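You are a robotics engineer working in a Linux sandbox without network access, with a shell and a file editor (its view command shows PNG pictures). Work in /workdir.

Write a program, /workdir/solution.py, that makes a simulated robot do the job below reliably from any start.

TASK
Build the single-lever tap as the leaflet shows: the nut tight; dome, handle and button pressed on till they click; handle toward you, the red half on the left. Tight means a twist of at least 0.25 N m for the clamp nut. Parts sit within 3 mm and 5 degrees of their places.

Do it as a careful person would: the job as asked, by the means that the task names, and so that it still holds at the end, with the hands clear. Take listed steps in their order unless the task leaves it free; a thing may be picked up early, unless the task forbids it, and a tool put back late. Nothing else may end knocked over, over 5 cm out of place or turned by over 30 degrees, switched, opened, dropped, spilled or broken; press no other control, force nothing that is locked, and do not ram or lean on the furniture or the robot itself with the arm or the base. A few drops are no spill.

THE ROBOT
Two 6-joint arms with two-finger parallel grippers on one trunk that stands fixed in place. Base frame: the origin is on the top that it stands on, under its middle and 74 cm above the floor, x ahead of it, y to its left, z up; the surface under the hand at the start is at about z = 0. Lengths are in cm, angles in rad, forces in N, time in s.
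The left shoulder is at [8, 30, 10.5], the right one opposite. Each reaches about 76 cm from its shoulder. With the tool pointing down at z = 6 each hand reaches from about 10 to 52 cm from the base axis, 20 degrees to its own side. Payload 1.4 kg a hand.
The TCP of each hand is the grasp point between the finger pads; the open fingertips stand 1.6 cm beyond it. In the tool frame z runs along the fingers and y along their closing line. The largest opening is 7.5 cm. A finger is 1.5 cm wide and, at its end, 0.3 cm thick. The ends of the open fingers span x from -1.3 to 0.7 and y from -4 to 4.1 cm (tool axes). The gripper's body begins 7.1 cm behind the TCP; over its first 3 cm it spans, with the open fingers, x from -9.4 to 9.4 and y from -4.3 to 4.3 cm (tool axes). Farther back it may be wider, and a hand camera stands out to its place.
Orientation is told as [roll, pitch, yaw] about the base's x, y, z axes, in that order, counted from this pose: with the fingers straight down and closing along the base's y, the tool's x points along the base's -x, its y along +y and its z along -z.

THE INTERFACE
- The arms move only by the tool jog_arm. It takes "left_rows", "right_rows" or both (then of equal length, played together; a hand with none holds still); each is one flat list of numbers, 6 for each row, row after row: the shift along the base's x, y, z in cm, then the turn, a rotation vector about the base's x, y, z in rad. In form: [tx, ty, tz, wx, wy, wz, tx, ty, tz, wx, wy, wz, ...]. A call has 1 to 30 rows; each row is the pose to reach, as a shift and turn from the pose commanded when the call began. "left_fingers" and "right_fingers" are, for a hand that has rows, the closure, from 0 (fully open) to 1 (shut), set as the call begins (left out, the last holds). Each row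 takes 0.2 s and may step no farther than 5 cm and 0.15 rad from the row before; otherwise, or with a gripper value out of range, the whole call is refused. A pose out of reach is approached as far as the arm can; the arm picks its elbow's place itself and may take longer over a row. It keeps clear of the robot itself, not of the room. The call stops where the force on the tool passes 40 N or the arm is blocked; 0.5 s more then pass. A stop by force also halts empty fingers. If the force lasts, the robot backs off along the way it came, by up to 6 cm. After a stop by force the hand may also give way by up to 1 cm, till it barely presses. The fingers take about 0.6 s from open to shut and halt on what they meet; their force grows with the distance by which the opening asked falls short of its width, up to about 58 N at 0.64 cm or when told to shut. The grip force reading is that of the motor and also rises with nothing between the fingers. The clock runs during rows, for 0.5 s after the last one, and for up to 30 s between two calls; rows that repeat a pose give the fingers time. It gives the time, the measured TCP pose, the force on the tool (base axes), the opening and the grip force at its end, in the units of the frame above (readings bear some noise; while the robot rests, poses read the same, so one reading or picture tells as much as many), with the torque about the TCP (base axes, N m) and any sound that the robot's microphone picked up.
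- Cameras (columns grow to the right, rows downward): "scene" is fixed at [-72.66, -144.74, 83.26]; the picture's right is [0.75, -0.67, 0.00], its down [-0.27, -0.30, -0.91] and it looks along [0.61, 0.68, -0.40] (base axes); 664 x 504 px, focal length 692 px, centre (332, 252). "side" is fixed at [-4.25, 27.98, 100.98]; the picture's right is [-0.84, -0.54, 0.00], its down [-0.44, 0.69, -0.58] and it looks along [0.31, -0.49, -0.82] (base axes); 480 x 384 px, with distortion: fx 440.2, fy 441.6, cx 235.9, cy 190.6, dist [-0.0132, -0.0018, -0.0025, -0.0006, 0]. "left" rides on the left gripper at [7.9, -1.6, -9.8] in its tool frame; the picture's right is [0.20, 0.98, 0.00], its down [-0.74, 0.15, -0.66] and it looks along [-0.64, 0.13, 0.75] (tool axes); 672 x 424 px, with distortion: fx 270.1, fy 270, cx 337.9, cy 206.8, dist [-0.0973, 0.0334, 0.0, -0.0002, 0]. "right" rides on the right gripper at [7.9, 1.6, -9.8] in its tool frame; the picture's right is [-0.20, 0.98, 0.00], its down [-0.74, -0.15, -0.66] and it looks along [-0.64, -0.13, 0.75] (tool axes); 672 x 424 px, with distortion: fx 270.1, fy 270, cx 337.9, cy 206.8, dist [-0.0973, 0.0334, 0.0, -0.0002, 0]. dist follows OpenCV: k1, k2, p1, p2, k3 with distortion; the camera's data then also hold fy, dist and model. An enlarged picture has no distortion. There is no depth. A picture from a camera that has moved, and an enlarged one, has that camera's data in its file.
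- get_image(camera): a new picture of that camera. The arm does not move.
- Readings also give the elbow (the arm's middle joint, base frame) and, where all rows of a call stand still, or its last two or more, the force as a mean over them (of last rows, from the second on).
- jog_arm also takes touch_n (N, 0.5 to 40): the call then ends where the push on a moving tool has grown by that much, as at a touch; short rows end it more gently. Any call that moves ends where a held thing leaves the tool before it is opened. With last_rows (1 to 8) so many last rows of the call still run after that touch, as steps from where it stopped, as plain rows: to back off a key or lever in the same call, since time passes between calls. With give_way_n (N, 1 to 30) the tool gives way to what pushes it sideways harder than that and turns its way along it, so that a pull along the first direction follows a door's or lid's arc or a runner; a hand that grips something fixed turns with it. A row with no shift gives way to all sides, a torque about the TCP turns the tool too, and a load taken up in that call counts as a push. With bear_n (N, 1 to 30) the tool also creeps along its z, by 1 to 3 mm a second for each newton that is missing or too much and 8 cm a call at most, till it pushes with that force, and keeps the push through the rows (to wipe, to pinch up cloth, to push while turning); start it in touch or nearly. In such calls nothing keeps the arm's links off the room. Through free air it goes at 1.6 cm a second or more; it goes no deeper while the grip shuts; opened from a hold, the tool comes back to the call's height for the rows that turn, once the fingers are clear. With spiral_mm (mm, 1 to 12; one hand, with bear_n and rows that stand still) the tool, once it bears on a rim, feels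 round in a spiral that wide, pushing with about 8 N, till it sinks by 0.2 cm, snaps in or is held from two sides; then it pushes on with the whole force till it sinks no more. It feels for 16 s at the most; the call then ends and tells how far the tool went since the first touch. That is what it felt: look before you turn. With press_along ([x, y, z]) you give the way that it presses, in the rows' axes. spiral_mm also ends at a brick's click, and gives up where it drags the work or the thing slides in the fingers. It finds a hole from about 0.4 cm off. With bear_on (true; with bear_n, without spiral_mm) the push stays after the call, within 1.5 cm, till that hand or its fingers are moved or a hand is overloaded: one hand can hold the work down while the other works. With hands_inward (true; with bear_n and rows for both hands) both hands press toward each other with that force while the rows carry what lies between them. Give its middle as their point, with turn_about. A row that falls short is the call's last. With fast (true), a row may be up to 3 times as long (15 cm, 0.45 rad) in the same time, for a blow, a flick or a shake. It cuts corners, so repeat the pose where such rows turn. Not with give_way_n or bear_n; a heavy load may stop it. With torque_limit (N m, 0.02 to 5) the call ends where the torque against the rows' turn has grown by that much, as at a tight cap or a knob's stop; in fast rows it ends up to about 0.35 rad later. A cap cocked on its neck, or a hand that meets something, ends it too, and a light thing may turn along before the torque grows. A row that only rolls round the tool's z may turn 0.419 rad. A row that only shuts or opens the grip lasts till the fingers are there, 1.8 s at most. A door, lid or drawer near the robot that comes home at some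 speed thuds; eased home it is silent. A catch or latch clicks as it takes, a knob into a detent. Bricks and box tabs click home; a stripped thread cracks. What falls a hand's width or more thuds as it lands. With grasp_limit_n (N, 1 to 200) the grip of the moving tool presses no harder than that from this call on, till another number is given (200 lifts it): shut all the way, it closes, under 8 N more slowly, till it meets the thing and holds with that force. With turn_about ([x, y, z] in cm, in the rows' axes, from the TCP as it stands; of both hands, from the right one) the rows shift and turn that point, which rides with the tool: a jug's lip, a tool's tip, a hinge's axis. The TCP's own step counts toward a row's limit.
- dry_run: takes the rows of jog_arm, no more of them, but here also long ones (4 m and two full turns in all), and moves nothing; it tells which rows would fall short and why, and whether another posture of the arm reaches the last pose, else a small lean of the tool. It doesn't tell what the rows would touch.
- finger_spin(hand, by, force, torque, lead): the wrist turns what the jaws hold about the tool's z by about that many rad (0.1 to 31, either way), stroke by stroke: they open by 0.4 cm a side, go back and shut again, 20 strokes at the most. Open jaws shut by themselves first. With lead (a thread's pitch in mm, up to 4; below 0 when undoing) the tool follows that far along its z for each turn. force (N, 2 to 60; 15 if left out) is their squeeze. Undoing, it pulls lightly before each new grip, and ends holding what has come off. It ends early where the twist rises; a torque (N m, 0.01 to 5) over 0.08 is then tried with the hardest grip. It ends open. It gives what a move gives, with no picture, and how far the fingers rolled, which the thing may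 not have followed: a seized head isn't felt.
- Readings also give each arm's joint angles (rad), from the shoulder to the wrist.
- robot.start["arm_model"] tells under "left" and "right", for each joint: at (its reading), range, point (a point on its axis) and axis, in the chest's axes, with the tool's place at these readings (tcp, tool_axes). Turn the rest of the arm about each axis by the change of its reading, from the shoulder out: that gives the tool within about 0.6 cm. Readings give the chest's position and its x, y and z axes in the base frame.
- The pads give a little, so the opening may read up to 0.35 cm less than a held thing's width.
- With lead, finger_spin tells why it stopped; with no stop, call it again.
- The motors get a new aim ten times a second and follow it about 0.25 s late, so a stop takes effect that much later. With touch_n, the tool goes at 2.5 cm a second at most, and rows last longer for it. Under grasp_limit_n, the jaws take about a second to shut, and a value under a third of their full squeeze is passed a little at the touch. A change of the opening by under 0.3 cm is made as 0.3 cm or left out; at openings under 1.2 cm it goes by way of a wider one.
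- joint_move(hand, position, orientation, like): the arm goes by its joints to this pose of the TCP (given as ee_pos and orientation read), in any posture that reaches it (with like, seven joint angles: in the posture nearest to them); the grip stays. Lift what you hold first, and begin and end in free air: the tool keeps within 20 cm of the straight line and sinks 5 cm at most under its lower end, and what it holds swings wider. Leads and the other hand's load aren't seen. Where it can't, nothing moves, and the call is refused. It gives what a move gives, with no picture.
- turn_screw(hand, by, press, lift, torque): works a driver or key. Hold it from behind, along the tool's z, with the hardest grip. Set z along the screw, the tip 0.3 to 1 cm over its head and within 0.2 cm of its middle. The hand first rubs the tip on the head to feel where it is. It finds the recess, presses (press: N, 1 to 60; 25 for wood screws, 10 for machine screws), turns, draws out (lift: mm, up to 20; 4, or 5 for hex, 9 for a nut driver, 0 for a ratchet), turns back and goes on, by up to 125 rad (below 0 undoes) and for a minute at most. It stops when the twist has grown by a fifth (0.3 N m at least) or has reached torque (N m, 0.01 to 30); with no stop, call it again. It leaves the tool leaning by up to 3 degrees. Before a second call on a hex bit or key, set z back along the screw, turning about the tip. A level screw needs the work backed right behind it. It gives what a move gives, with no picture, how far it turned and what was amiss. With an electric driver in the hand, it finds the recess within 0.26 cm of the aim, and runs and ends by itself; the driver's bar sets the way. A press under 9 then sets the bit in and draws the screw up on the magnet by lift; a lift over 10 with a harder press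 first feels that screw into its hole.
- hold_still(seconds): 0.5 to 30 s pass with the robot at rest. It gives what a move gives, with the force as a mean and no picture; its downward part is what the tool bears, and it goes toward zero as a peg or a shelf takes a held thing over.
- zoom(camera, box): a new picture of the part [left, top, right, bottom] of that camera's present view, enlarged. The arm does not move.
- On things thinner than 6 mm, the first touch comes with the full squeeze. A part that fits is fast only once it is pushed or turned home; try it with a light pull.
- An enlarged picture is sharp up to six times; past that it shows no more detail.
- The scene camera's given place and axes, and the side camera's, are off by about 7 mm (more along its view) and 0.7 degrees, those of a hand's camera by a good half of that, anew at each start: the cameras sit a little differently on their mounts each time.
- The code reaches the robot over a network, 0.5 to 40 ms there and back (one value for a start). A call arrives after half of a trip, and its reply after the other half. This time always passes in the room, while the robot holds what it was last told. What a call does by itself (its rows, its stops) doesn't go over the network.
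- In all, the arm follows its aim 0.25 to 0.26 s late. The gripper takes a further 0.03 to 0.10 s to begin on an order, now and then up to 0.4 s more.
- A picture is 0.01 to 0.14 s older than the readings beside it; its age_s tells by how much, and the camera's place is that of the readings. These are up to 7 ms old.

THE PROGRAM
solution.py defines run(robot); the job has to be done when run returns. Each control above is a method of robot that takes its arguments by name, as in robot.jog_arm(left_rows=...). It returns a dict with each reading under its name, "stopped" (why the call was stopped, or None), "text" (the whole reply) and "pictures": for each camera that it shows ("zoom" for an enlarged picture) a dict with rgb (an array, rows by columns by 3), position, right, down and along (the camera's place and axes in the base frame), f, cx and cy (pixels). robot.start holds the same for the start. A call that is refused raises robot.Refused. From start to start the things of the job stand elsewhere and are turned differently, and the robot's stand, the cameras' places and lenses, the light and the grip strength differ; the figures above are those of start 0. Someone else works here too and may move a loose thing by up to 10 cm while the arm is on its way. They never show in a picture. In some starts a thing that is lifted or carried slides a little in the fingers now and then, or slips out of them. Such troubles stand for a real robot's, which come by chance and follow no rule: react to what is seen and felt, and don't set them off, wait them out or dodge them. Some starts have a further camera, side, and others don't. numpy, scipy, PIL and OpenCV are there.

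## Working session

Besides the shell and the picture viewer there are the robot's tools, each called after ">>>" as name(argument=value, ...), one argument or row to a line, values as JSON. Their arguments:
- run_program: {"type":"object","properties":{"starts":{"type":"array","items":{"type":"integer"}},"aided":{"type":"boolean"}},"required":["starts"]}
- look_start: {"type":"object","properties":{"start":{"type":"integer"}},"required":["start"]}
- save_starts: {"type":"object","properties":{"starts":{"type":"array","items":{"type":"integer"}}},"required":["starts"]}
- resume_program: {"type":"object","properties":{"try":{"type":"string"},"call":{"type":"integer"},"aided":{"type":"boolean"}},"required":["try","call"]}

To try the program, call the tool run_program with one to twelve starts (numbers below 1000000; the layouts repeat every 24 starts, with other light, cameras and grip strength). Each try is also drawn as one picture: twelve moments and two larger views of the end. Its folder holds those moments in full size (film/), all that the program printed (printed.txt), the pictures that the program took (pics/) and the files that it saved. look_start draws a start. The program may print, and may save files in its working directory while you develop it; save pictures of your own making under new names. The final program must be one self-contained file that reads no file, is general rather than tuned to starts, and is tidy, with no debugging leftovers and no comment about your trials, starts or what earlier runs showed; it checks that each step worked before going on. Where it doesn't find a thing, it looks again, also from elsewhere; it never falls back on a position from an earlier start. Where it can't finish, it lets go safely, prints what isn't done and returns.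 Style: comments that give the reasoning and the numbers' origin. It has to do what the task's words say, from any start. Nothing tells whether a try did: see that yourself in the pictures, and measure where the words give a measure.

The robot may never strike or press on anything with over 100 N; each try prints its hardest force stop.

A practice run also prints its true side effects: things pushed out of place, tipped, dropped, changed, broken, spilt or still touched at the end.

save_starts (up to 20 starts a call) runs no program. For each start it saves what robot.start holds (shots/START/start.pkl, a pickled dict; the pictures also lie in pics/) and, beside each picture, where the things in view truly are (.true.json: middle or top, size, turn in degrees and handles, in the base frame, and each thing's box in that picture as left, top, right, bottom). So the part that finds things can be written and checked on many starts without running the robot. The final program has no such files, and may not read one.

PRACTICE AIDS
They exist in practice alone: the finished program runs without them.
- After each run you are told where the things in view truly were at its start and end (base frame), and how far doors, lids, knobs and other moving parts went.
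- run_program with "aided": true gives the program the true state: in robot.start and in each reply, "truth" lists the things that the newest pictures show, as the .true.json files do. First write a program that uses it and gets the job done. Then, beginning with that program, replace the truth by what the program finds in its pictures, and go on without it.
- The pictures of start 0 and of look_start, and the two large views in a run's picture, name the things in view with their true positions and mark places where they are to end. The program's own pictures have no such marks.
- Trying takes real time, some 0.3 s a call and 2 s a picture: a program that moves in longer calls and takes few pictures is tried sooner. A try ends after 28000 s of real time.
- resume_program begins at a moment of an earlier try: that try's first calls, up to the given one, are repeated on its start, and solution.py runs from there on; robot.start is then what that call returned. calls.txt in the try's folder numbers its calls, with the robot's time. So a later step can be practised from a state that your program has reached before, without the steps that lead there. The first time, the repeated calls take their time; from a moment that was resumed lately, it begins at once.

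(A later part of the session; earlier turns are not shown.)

View /tmp/m.png

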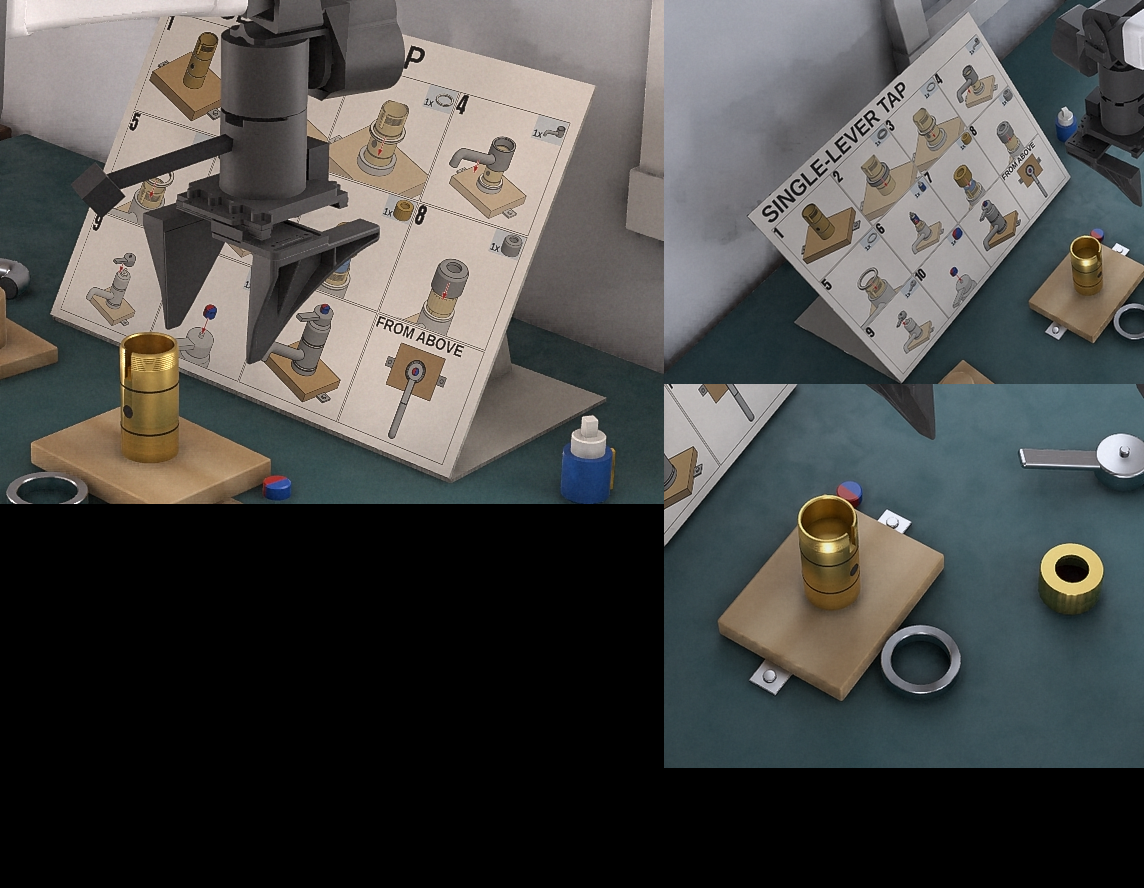

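View /tmp/side0.png

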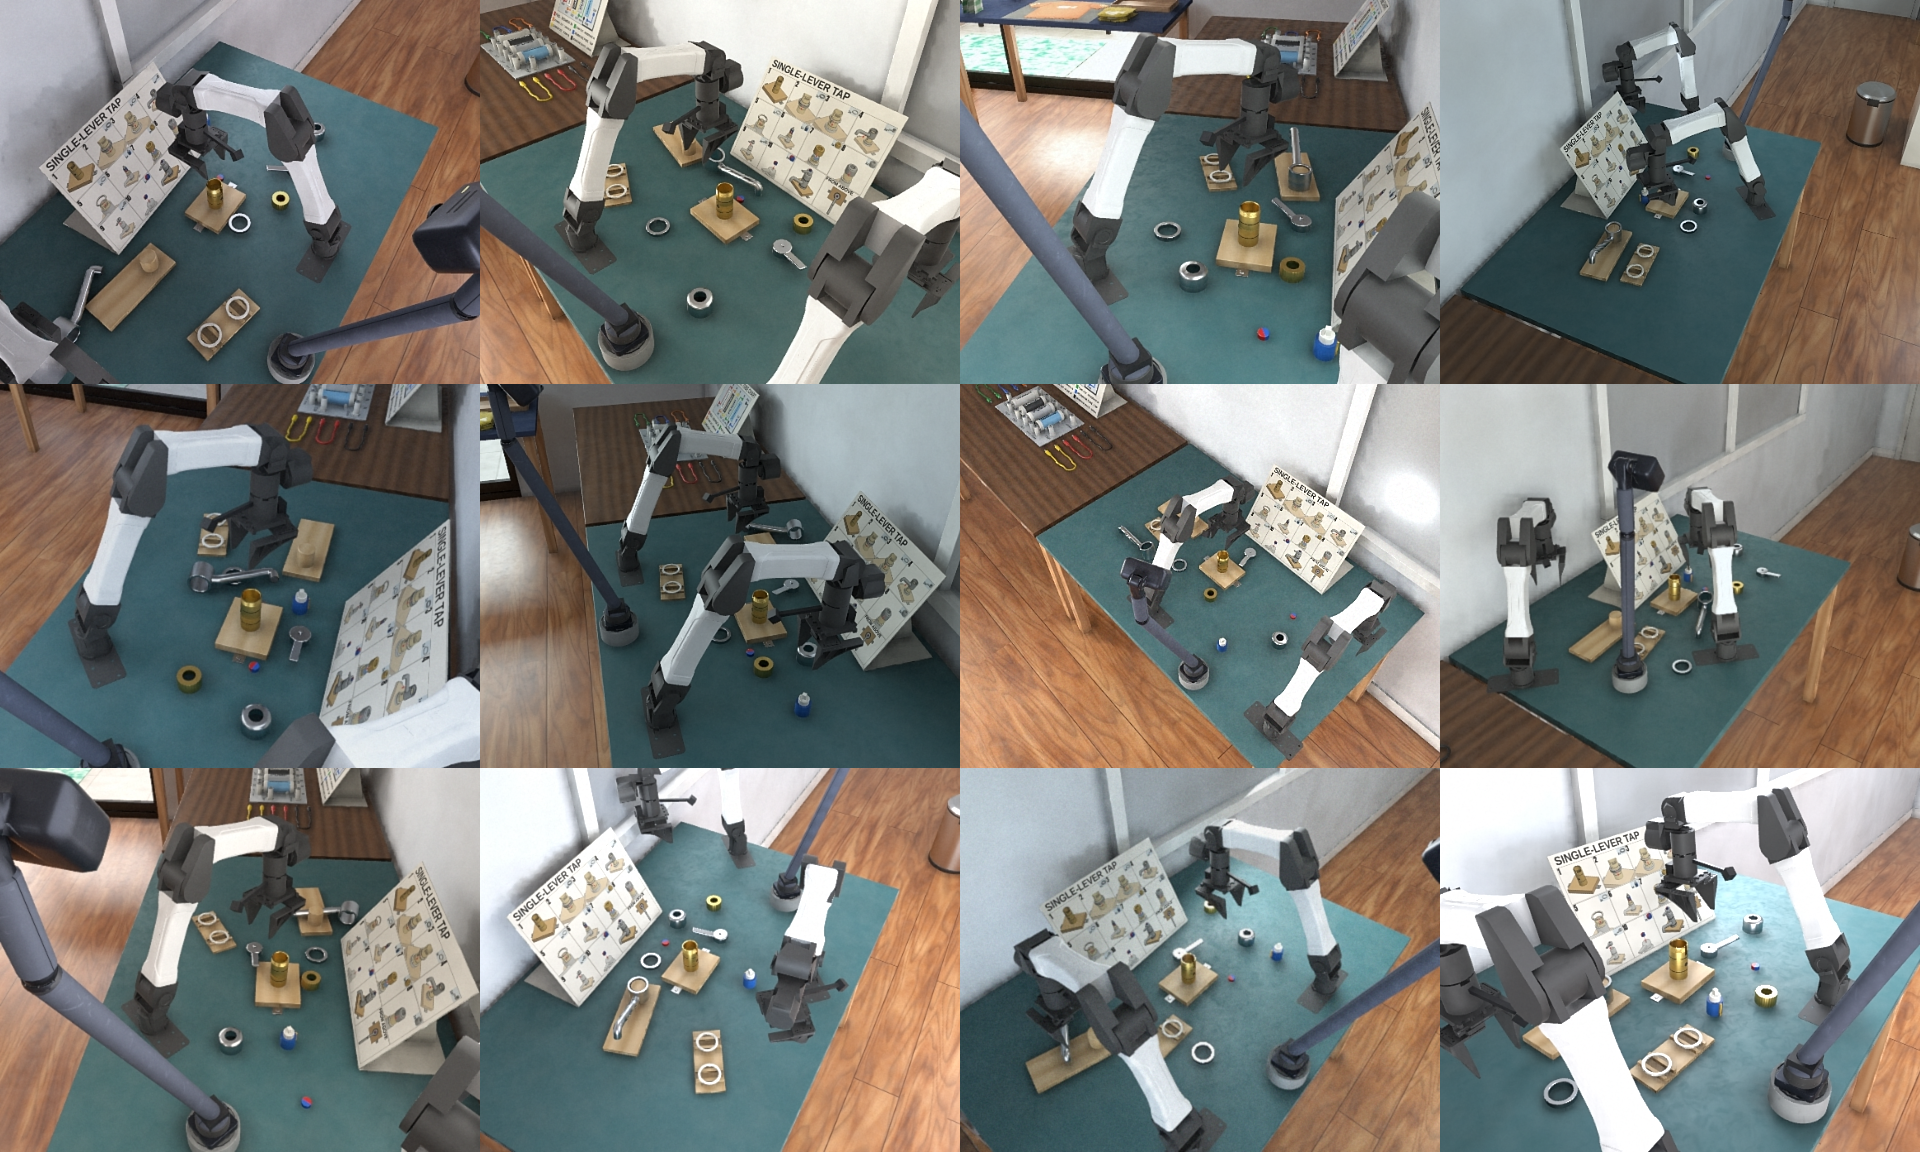

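View /tmp/side1.png

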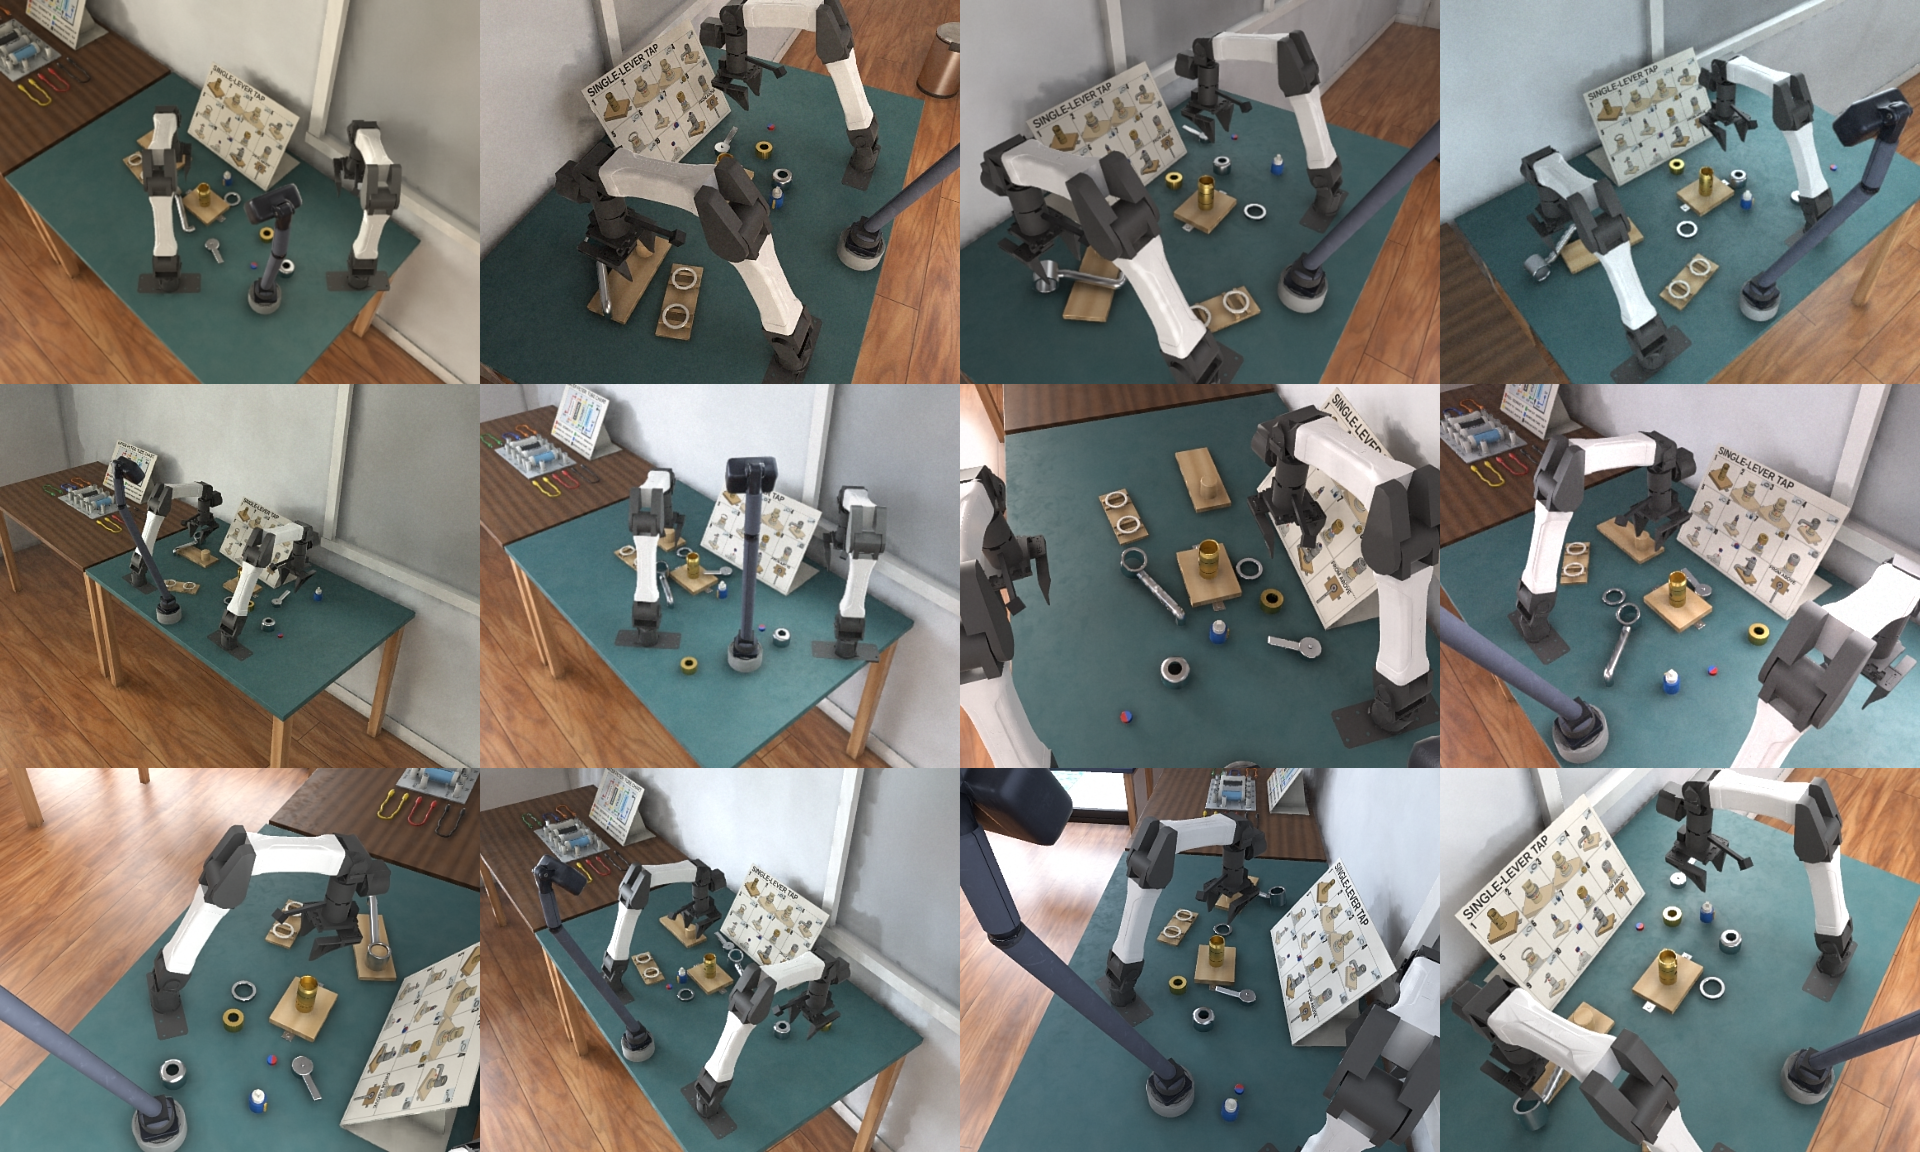

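View /tmp/scene0.png

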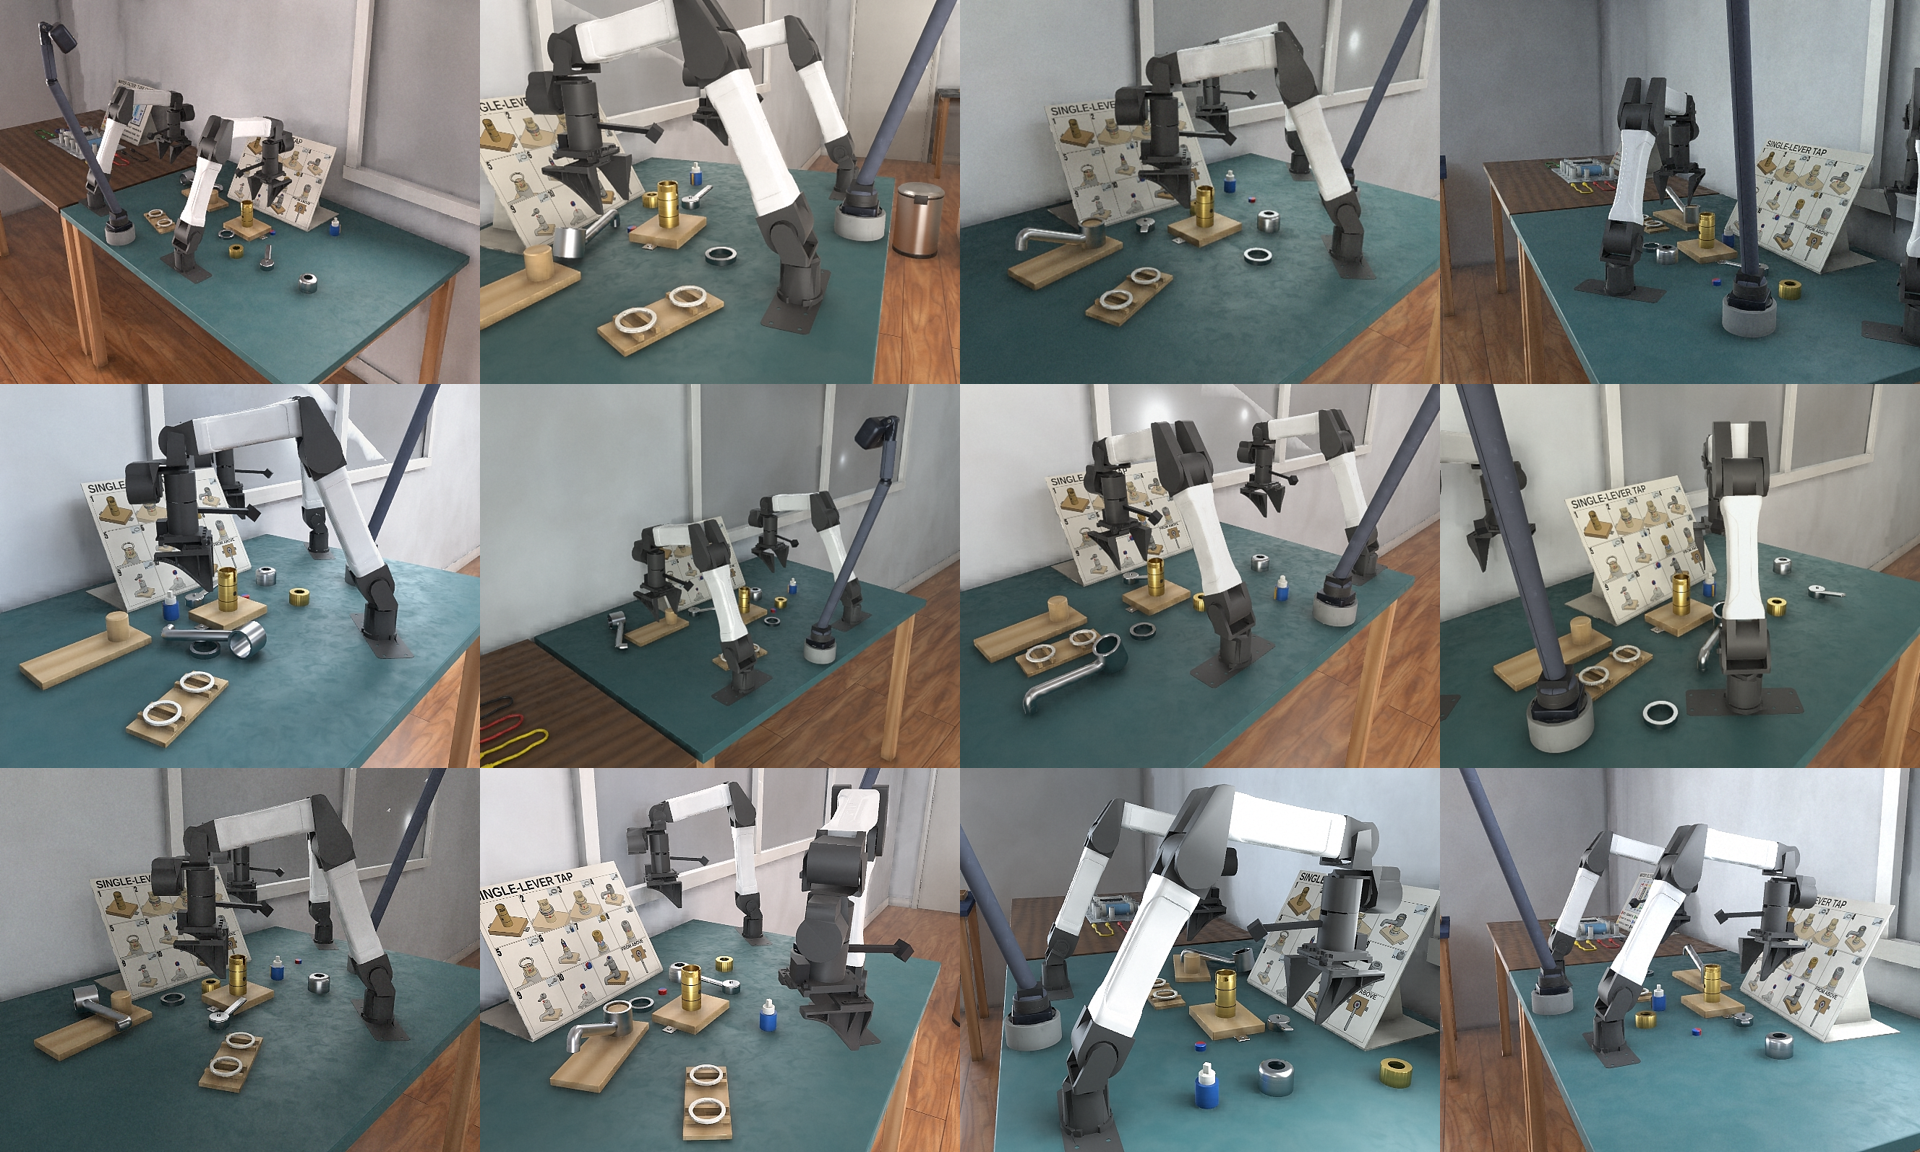

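View /tmp/scene1.png

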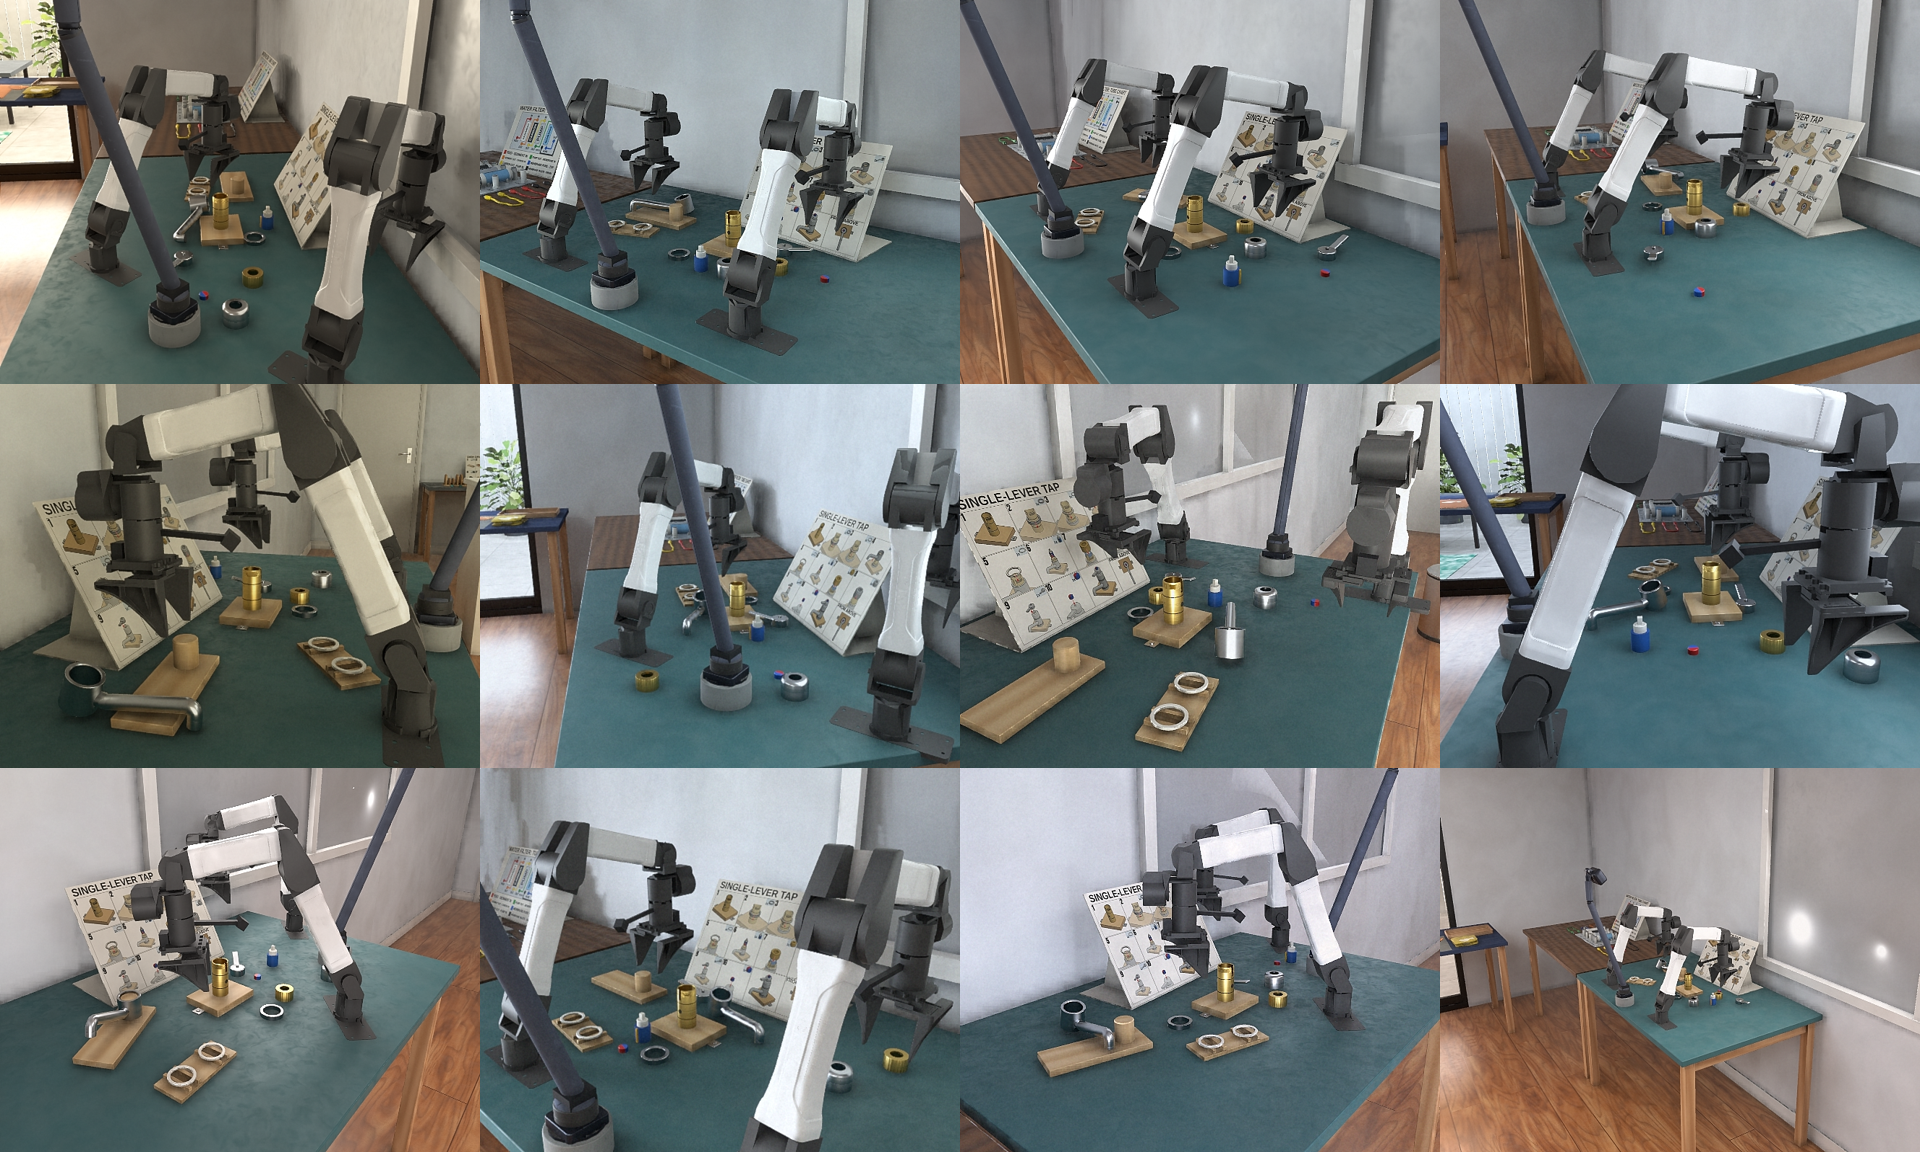

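```bash
cd /workdir; cat > solution.py <<'E'
import numpy as np
def run(robot):
    P=robot.start['pictures']['scene']
    print({k:v for k,v in P.items() if k!='rgb'})
    for y in (120,175,230,285):
        for x in (0,70,140):
            robot.zoom(camera='scene',box=[x,y,x+110,y+84])
    robot.zoom(camera='scene',box=[235,250,355,341])
    robot.zoom(camera='scene',box=[100,290,230,390])
    robot.zoom(camera='scene',box=[260,375,370,459])
    robot.zoom(camera='scene',box=[345,280,455,364])
    robot.zoom(camera='scene',box=[260,235,370,319])
E
```

```text
(no output)
```

>>> run_program(
  starts=[9],
)

```text
start 9: the program ran to its end; ended at 1 s after 17 calls; force stops 0; side effects: none; picture: runs/004_start9/film.png
truly, at the start (base frame, cm): base ring middle [46.7, 13.2, 0.6], turned -161.0 degrees; glide ring middle [41.0, 53.4, 1.8], turned -12.0 degrees; tap spout middle [55.7, 31.9, 5.8], turned 152.0 degrees; glide ring middle [39.0, 44.6, 1.8], turned -12.0 degrees; tap cartridge middle [22.3, 28.7, 3.0], turned 20.0 degrees; clamp nut middle [22.6, -4.4, 1.3], turned -67.0 degrees; dome cover middle [35.4, -0.6, 1.8], turned 173.0 degrees; tap handle middle [27.7, 8.6, 1.7], turned 68.0 degrees; red and blue button middle [41.0, 7.1, 0.5], turned -89.0 degrees; ribbed board middle [40.0, 49.0, 0.8], turned -102.0 degrees; single-lever tap leaflet middle [60.5, 1.7, 13.3], turned -135.0 degrees; peg board middle [55.2, 30.9, 2.9], turned -118.0 degrees
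truly, at the end (base frame, cm): base ring middle [46.7, 13.2, 0.6], turned -161.0 degrees; glide ring middle [41.0, 53.4, 1.8], turned -12.0 degrees; tap spout middle [55.7, 31.9, 5.8], turned 152.0 degrees; glide ring middle [39.0, 44.6, 1.8], turned -12.0 degrees; tap cartridge middle [22.3, 28.7, 3.0], turned 20.0 degrees; clamp nut middle [22.6, -4.4, 1.3], turned -67.0 degrees; dome cover middle [35.4, -0.6, 1.8], turned 173.0 degrees; tap handle middle [27.7, 8.6, 1.7], turned 68.0 degrees; red and blue button middle [41.0, 7.1, 0.5], turned -89.0 degrees; ribbed board middle [40.0, 49.0, 0.8], turned -102.0 degrees; single-lever tap leaflet middle [60.5, 1.7, 13.3], turned -135.0 degrees; peg board middle [55.2, 30.9, 2.9], turned -118.0 degrees
{'position': array([ 53.86, 110.65,  45.61]), 'right': array([-0.9681,  0.2506,  0.    ]), 'down': array([ 0.0879,  0.3396, -0.9364]), 'along': array([-0.2347, -0.9066, -0.3508]), 'f': 652.8, 'cx': 332.0, 'cy': 252.0, 'age_s': 0.049}
```

```bash
cd /workdir; mkdir -p tools; cat > tools/mont.py <<'E'
import sys
from PIL import Image, ImageDraw
def mont(files,out,cols=3,scale=1.0,label=True):
    ims=[Image.open(f).convert('RGB') if isinstance(f,str) else Image.fromarray(f) for f in files]
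    w=int(max(i.size[0] for i in ims)*scale);h=int(max(i.size[1] for i in ims)*scale)
    rows=(len(ims)+cols-1)//cols
    W=Image.new('RGB',(w*cols,h*rows))
    for k,i in enumerate(ims):
        i=i.resize((int(i.size[0]*scale),int(i.size[1]*scale)),Image.LANCZOS)
        if label and isinstance(files[k],str): ImageDraw.Draw(i).text((2,2),'/'.join(files[k].split('/')[-3:]).replace('/pics',''),fill=(255,255,0))
        W.paste(i,((k%cols)*w,(k//cols)*h))
    W.save(out)
if __name__=='__main__':
    mont(sys.argv[4:],sys.argv[1],int(sys.argv[2]),float(sys.argv[3]))
E
python3 tools/mont.py /tmp/m.png 3 0.9 runs/004_start9/pics/0{04,05,06,07,08,09,10,11,12}_zoom.png; python3 tools/mont.py /tmp/m2.png 3 0.9 runs/004_start9/pics/0{13,14,15,16,17}_zoom.png
```

```text
(no output)
```

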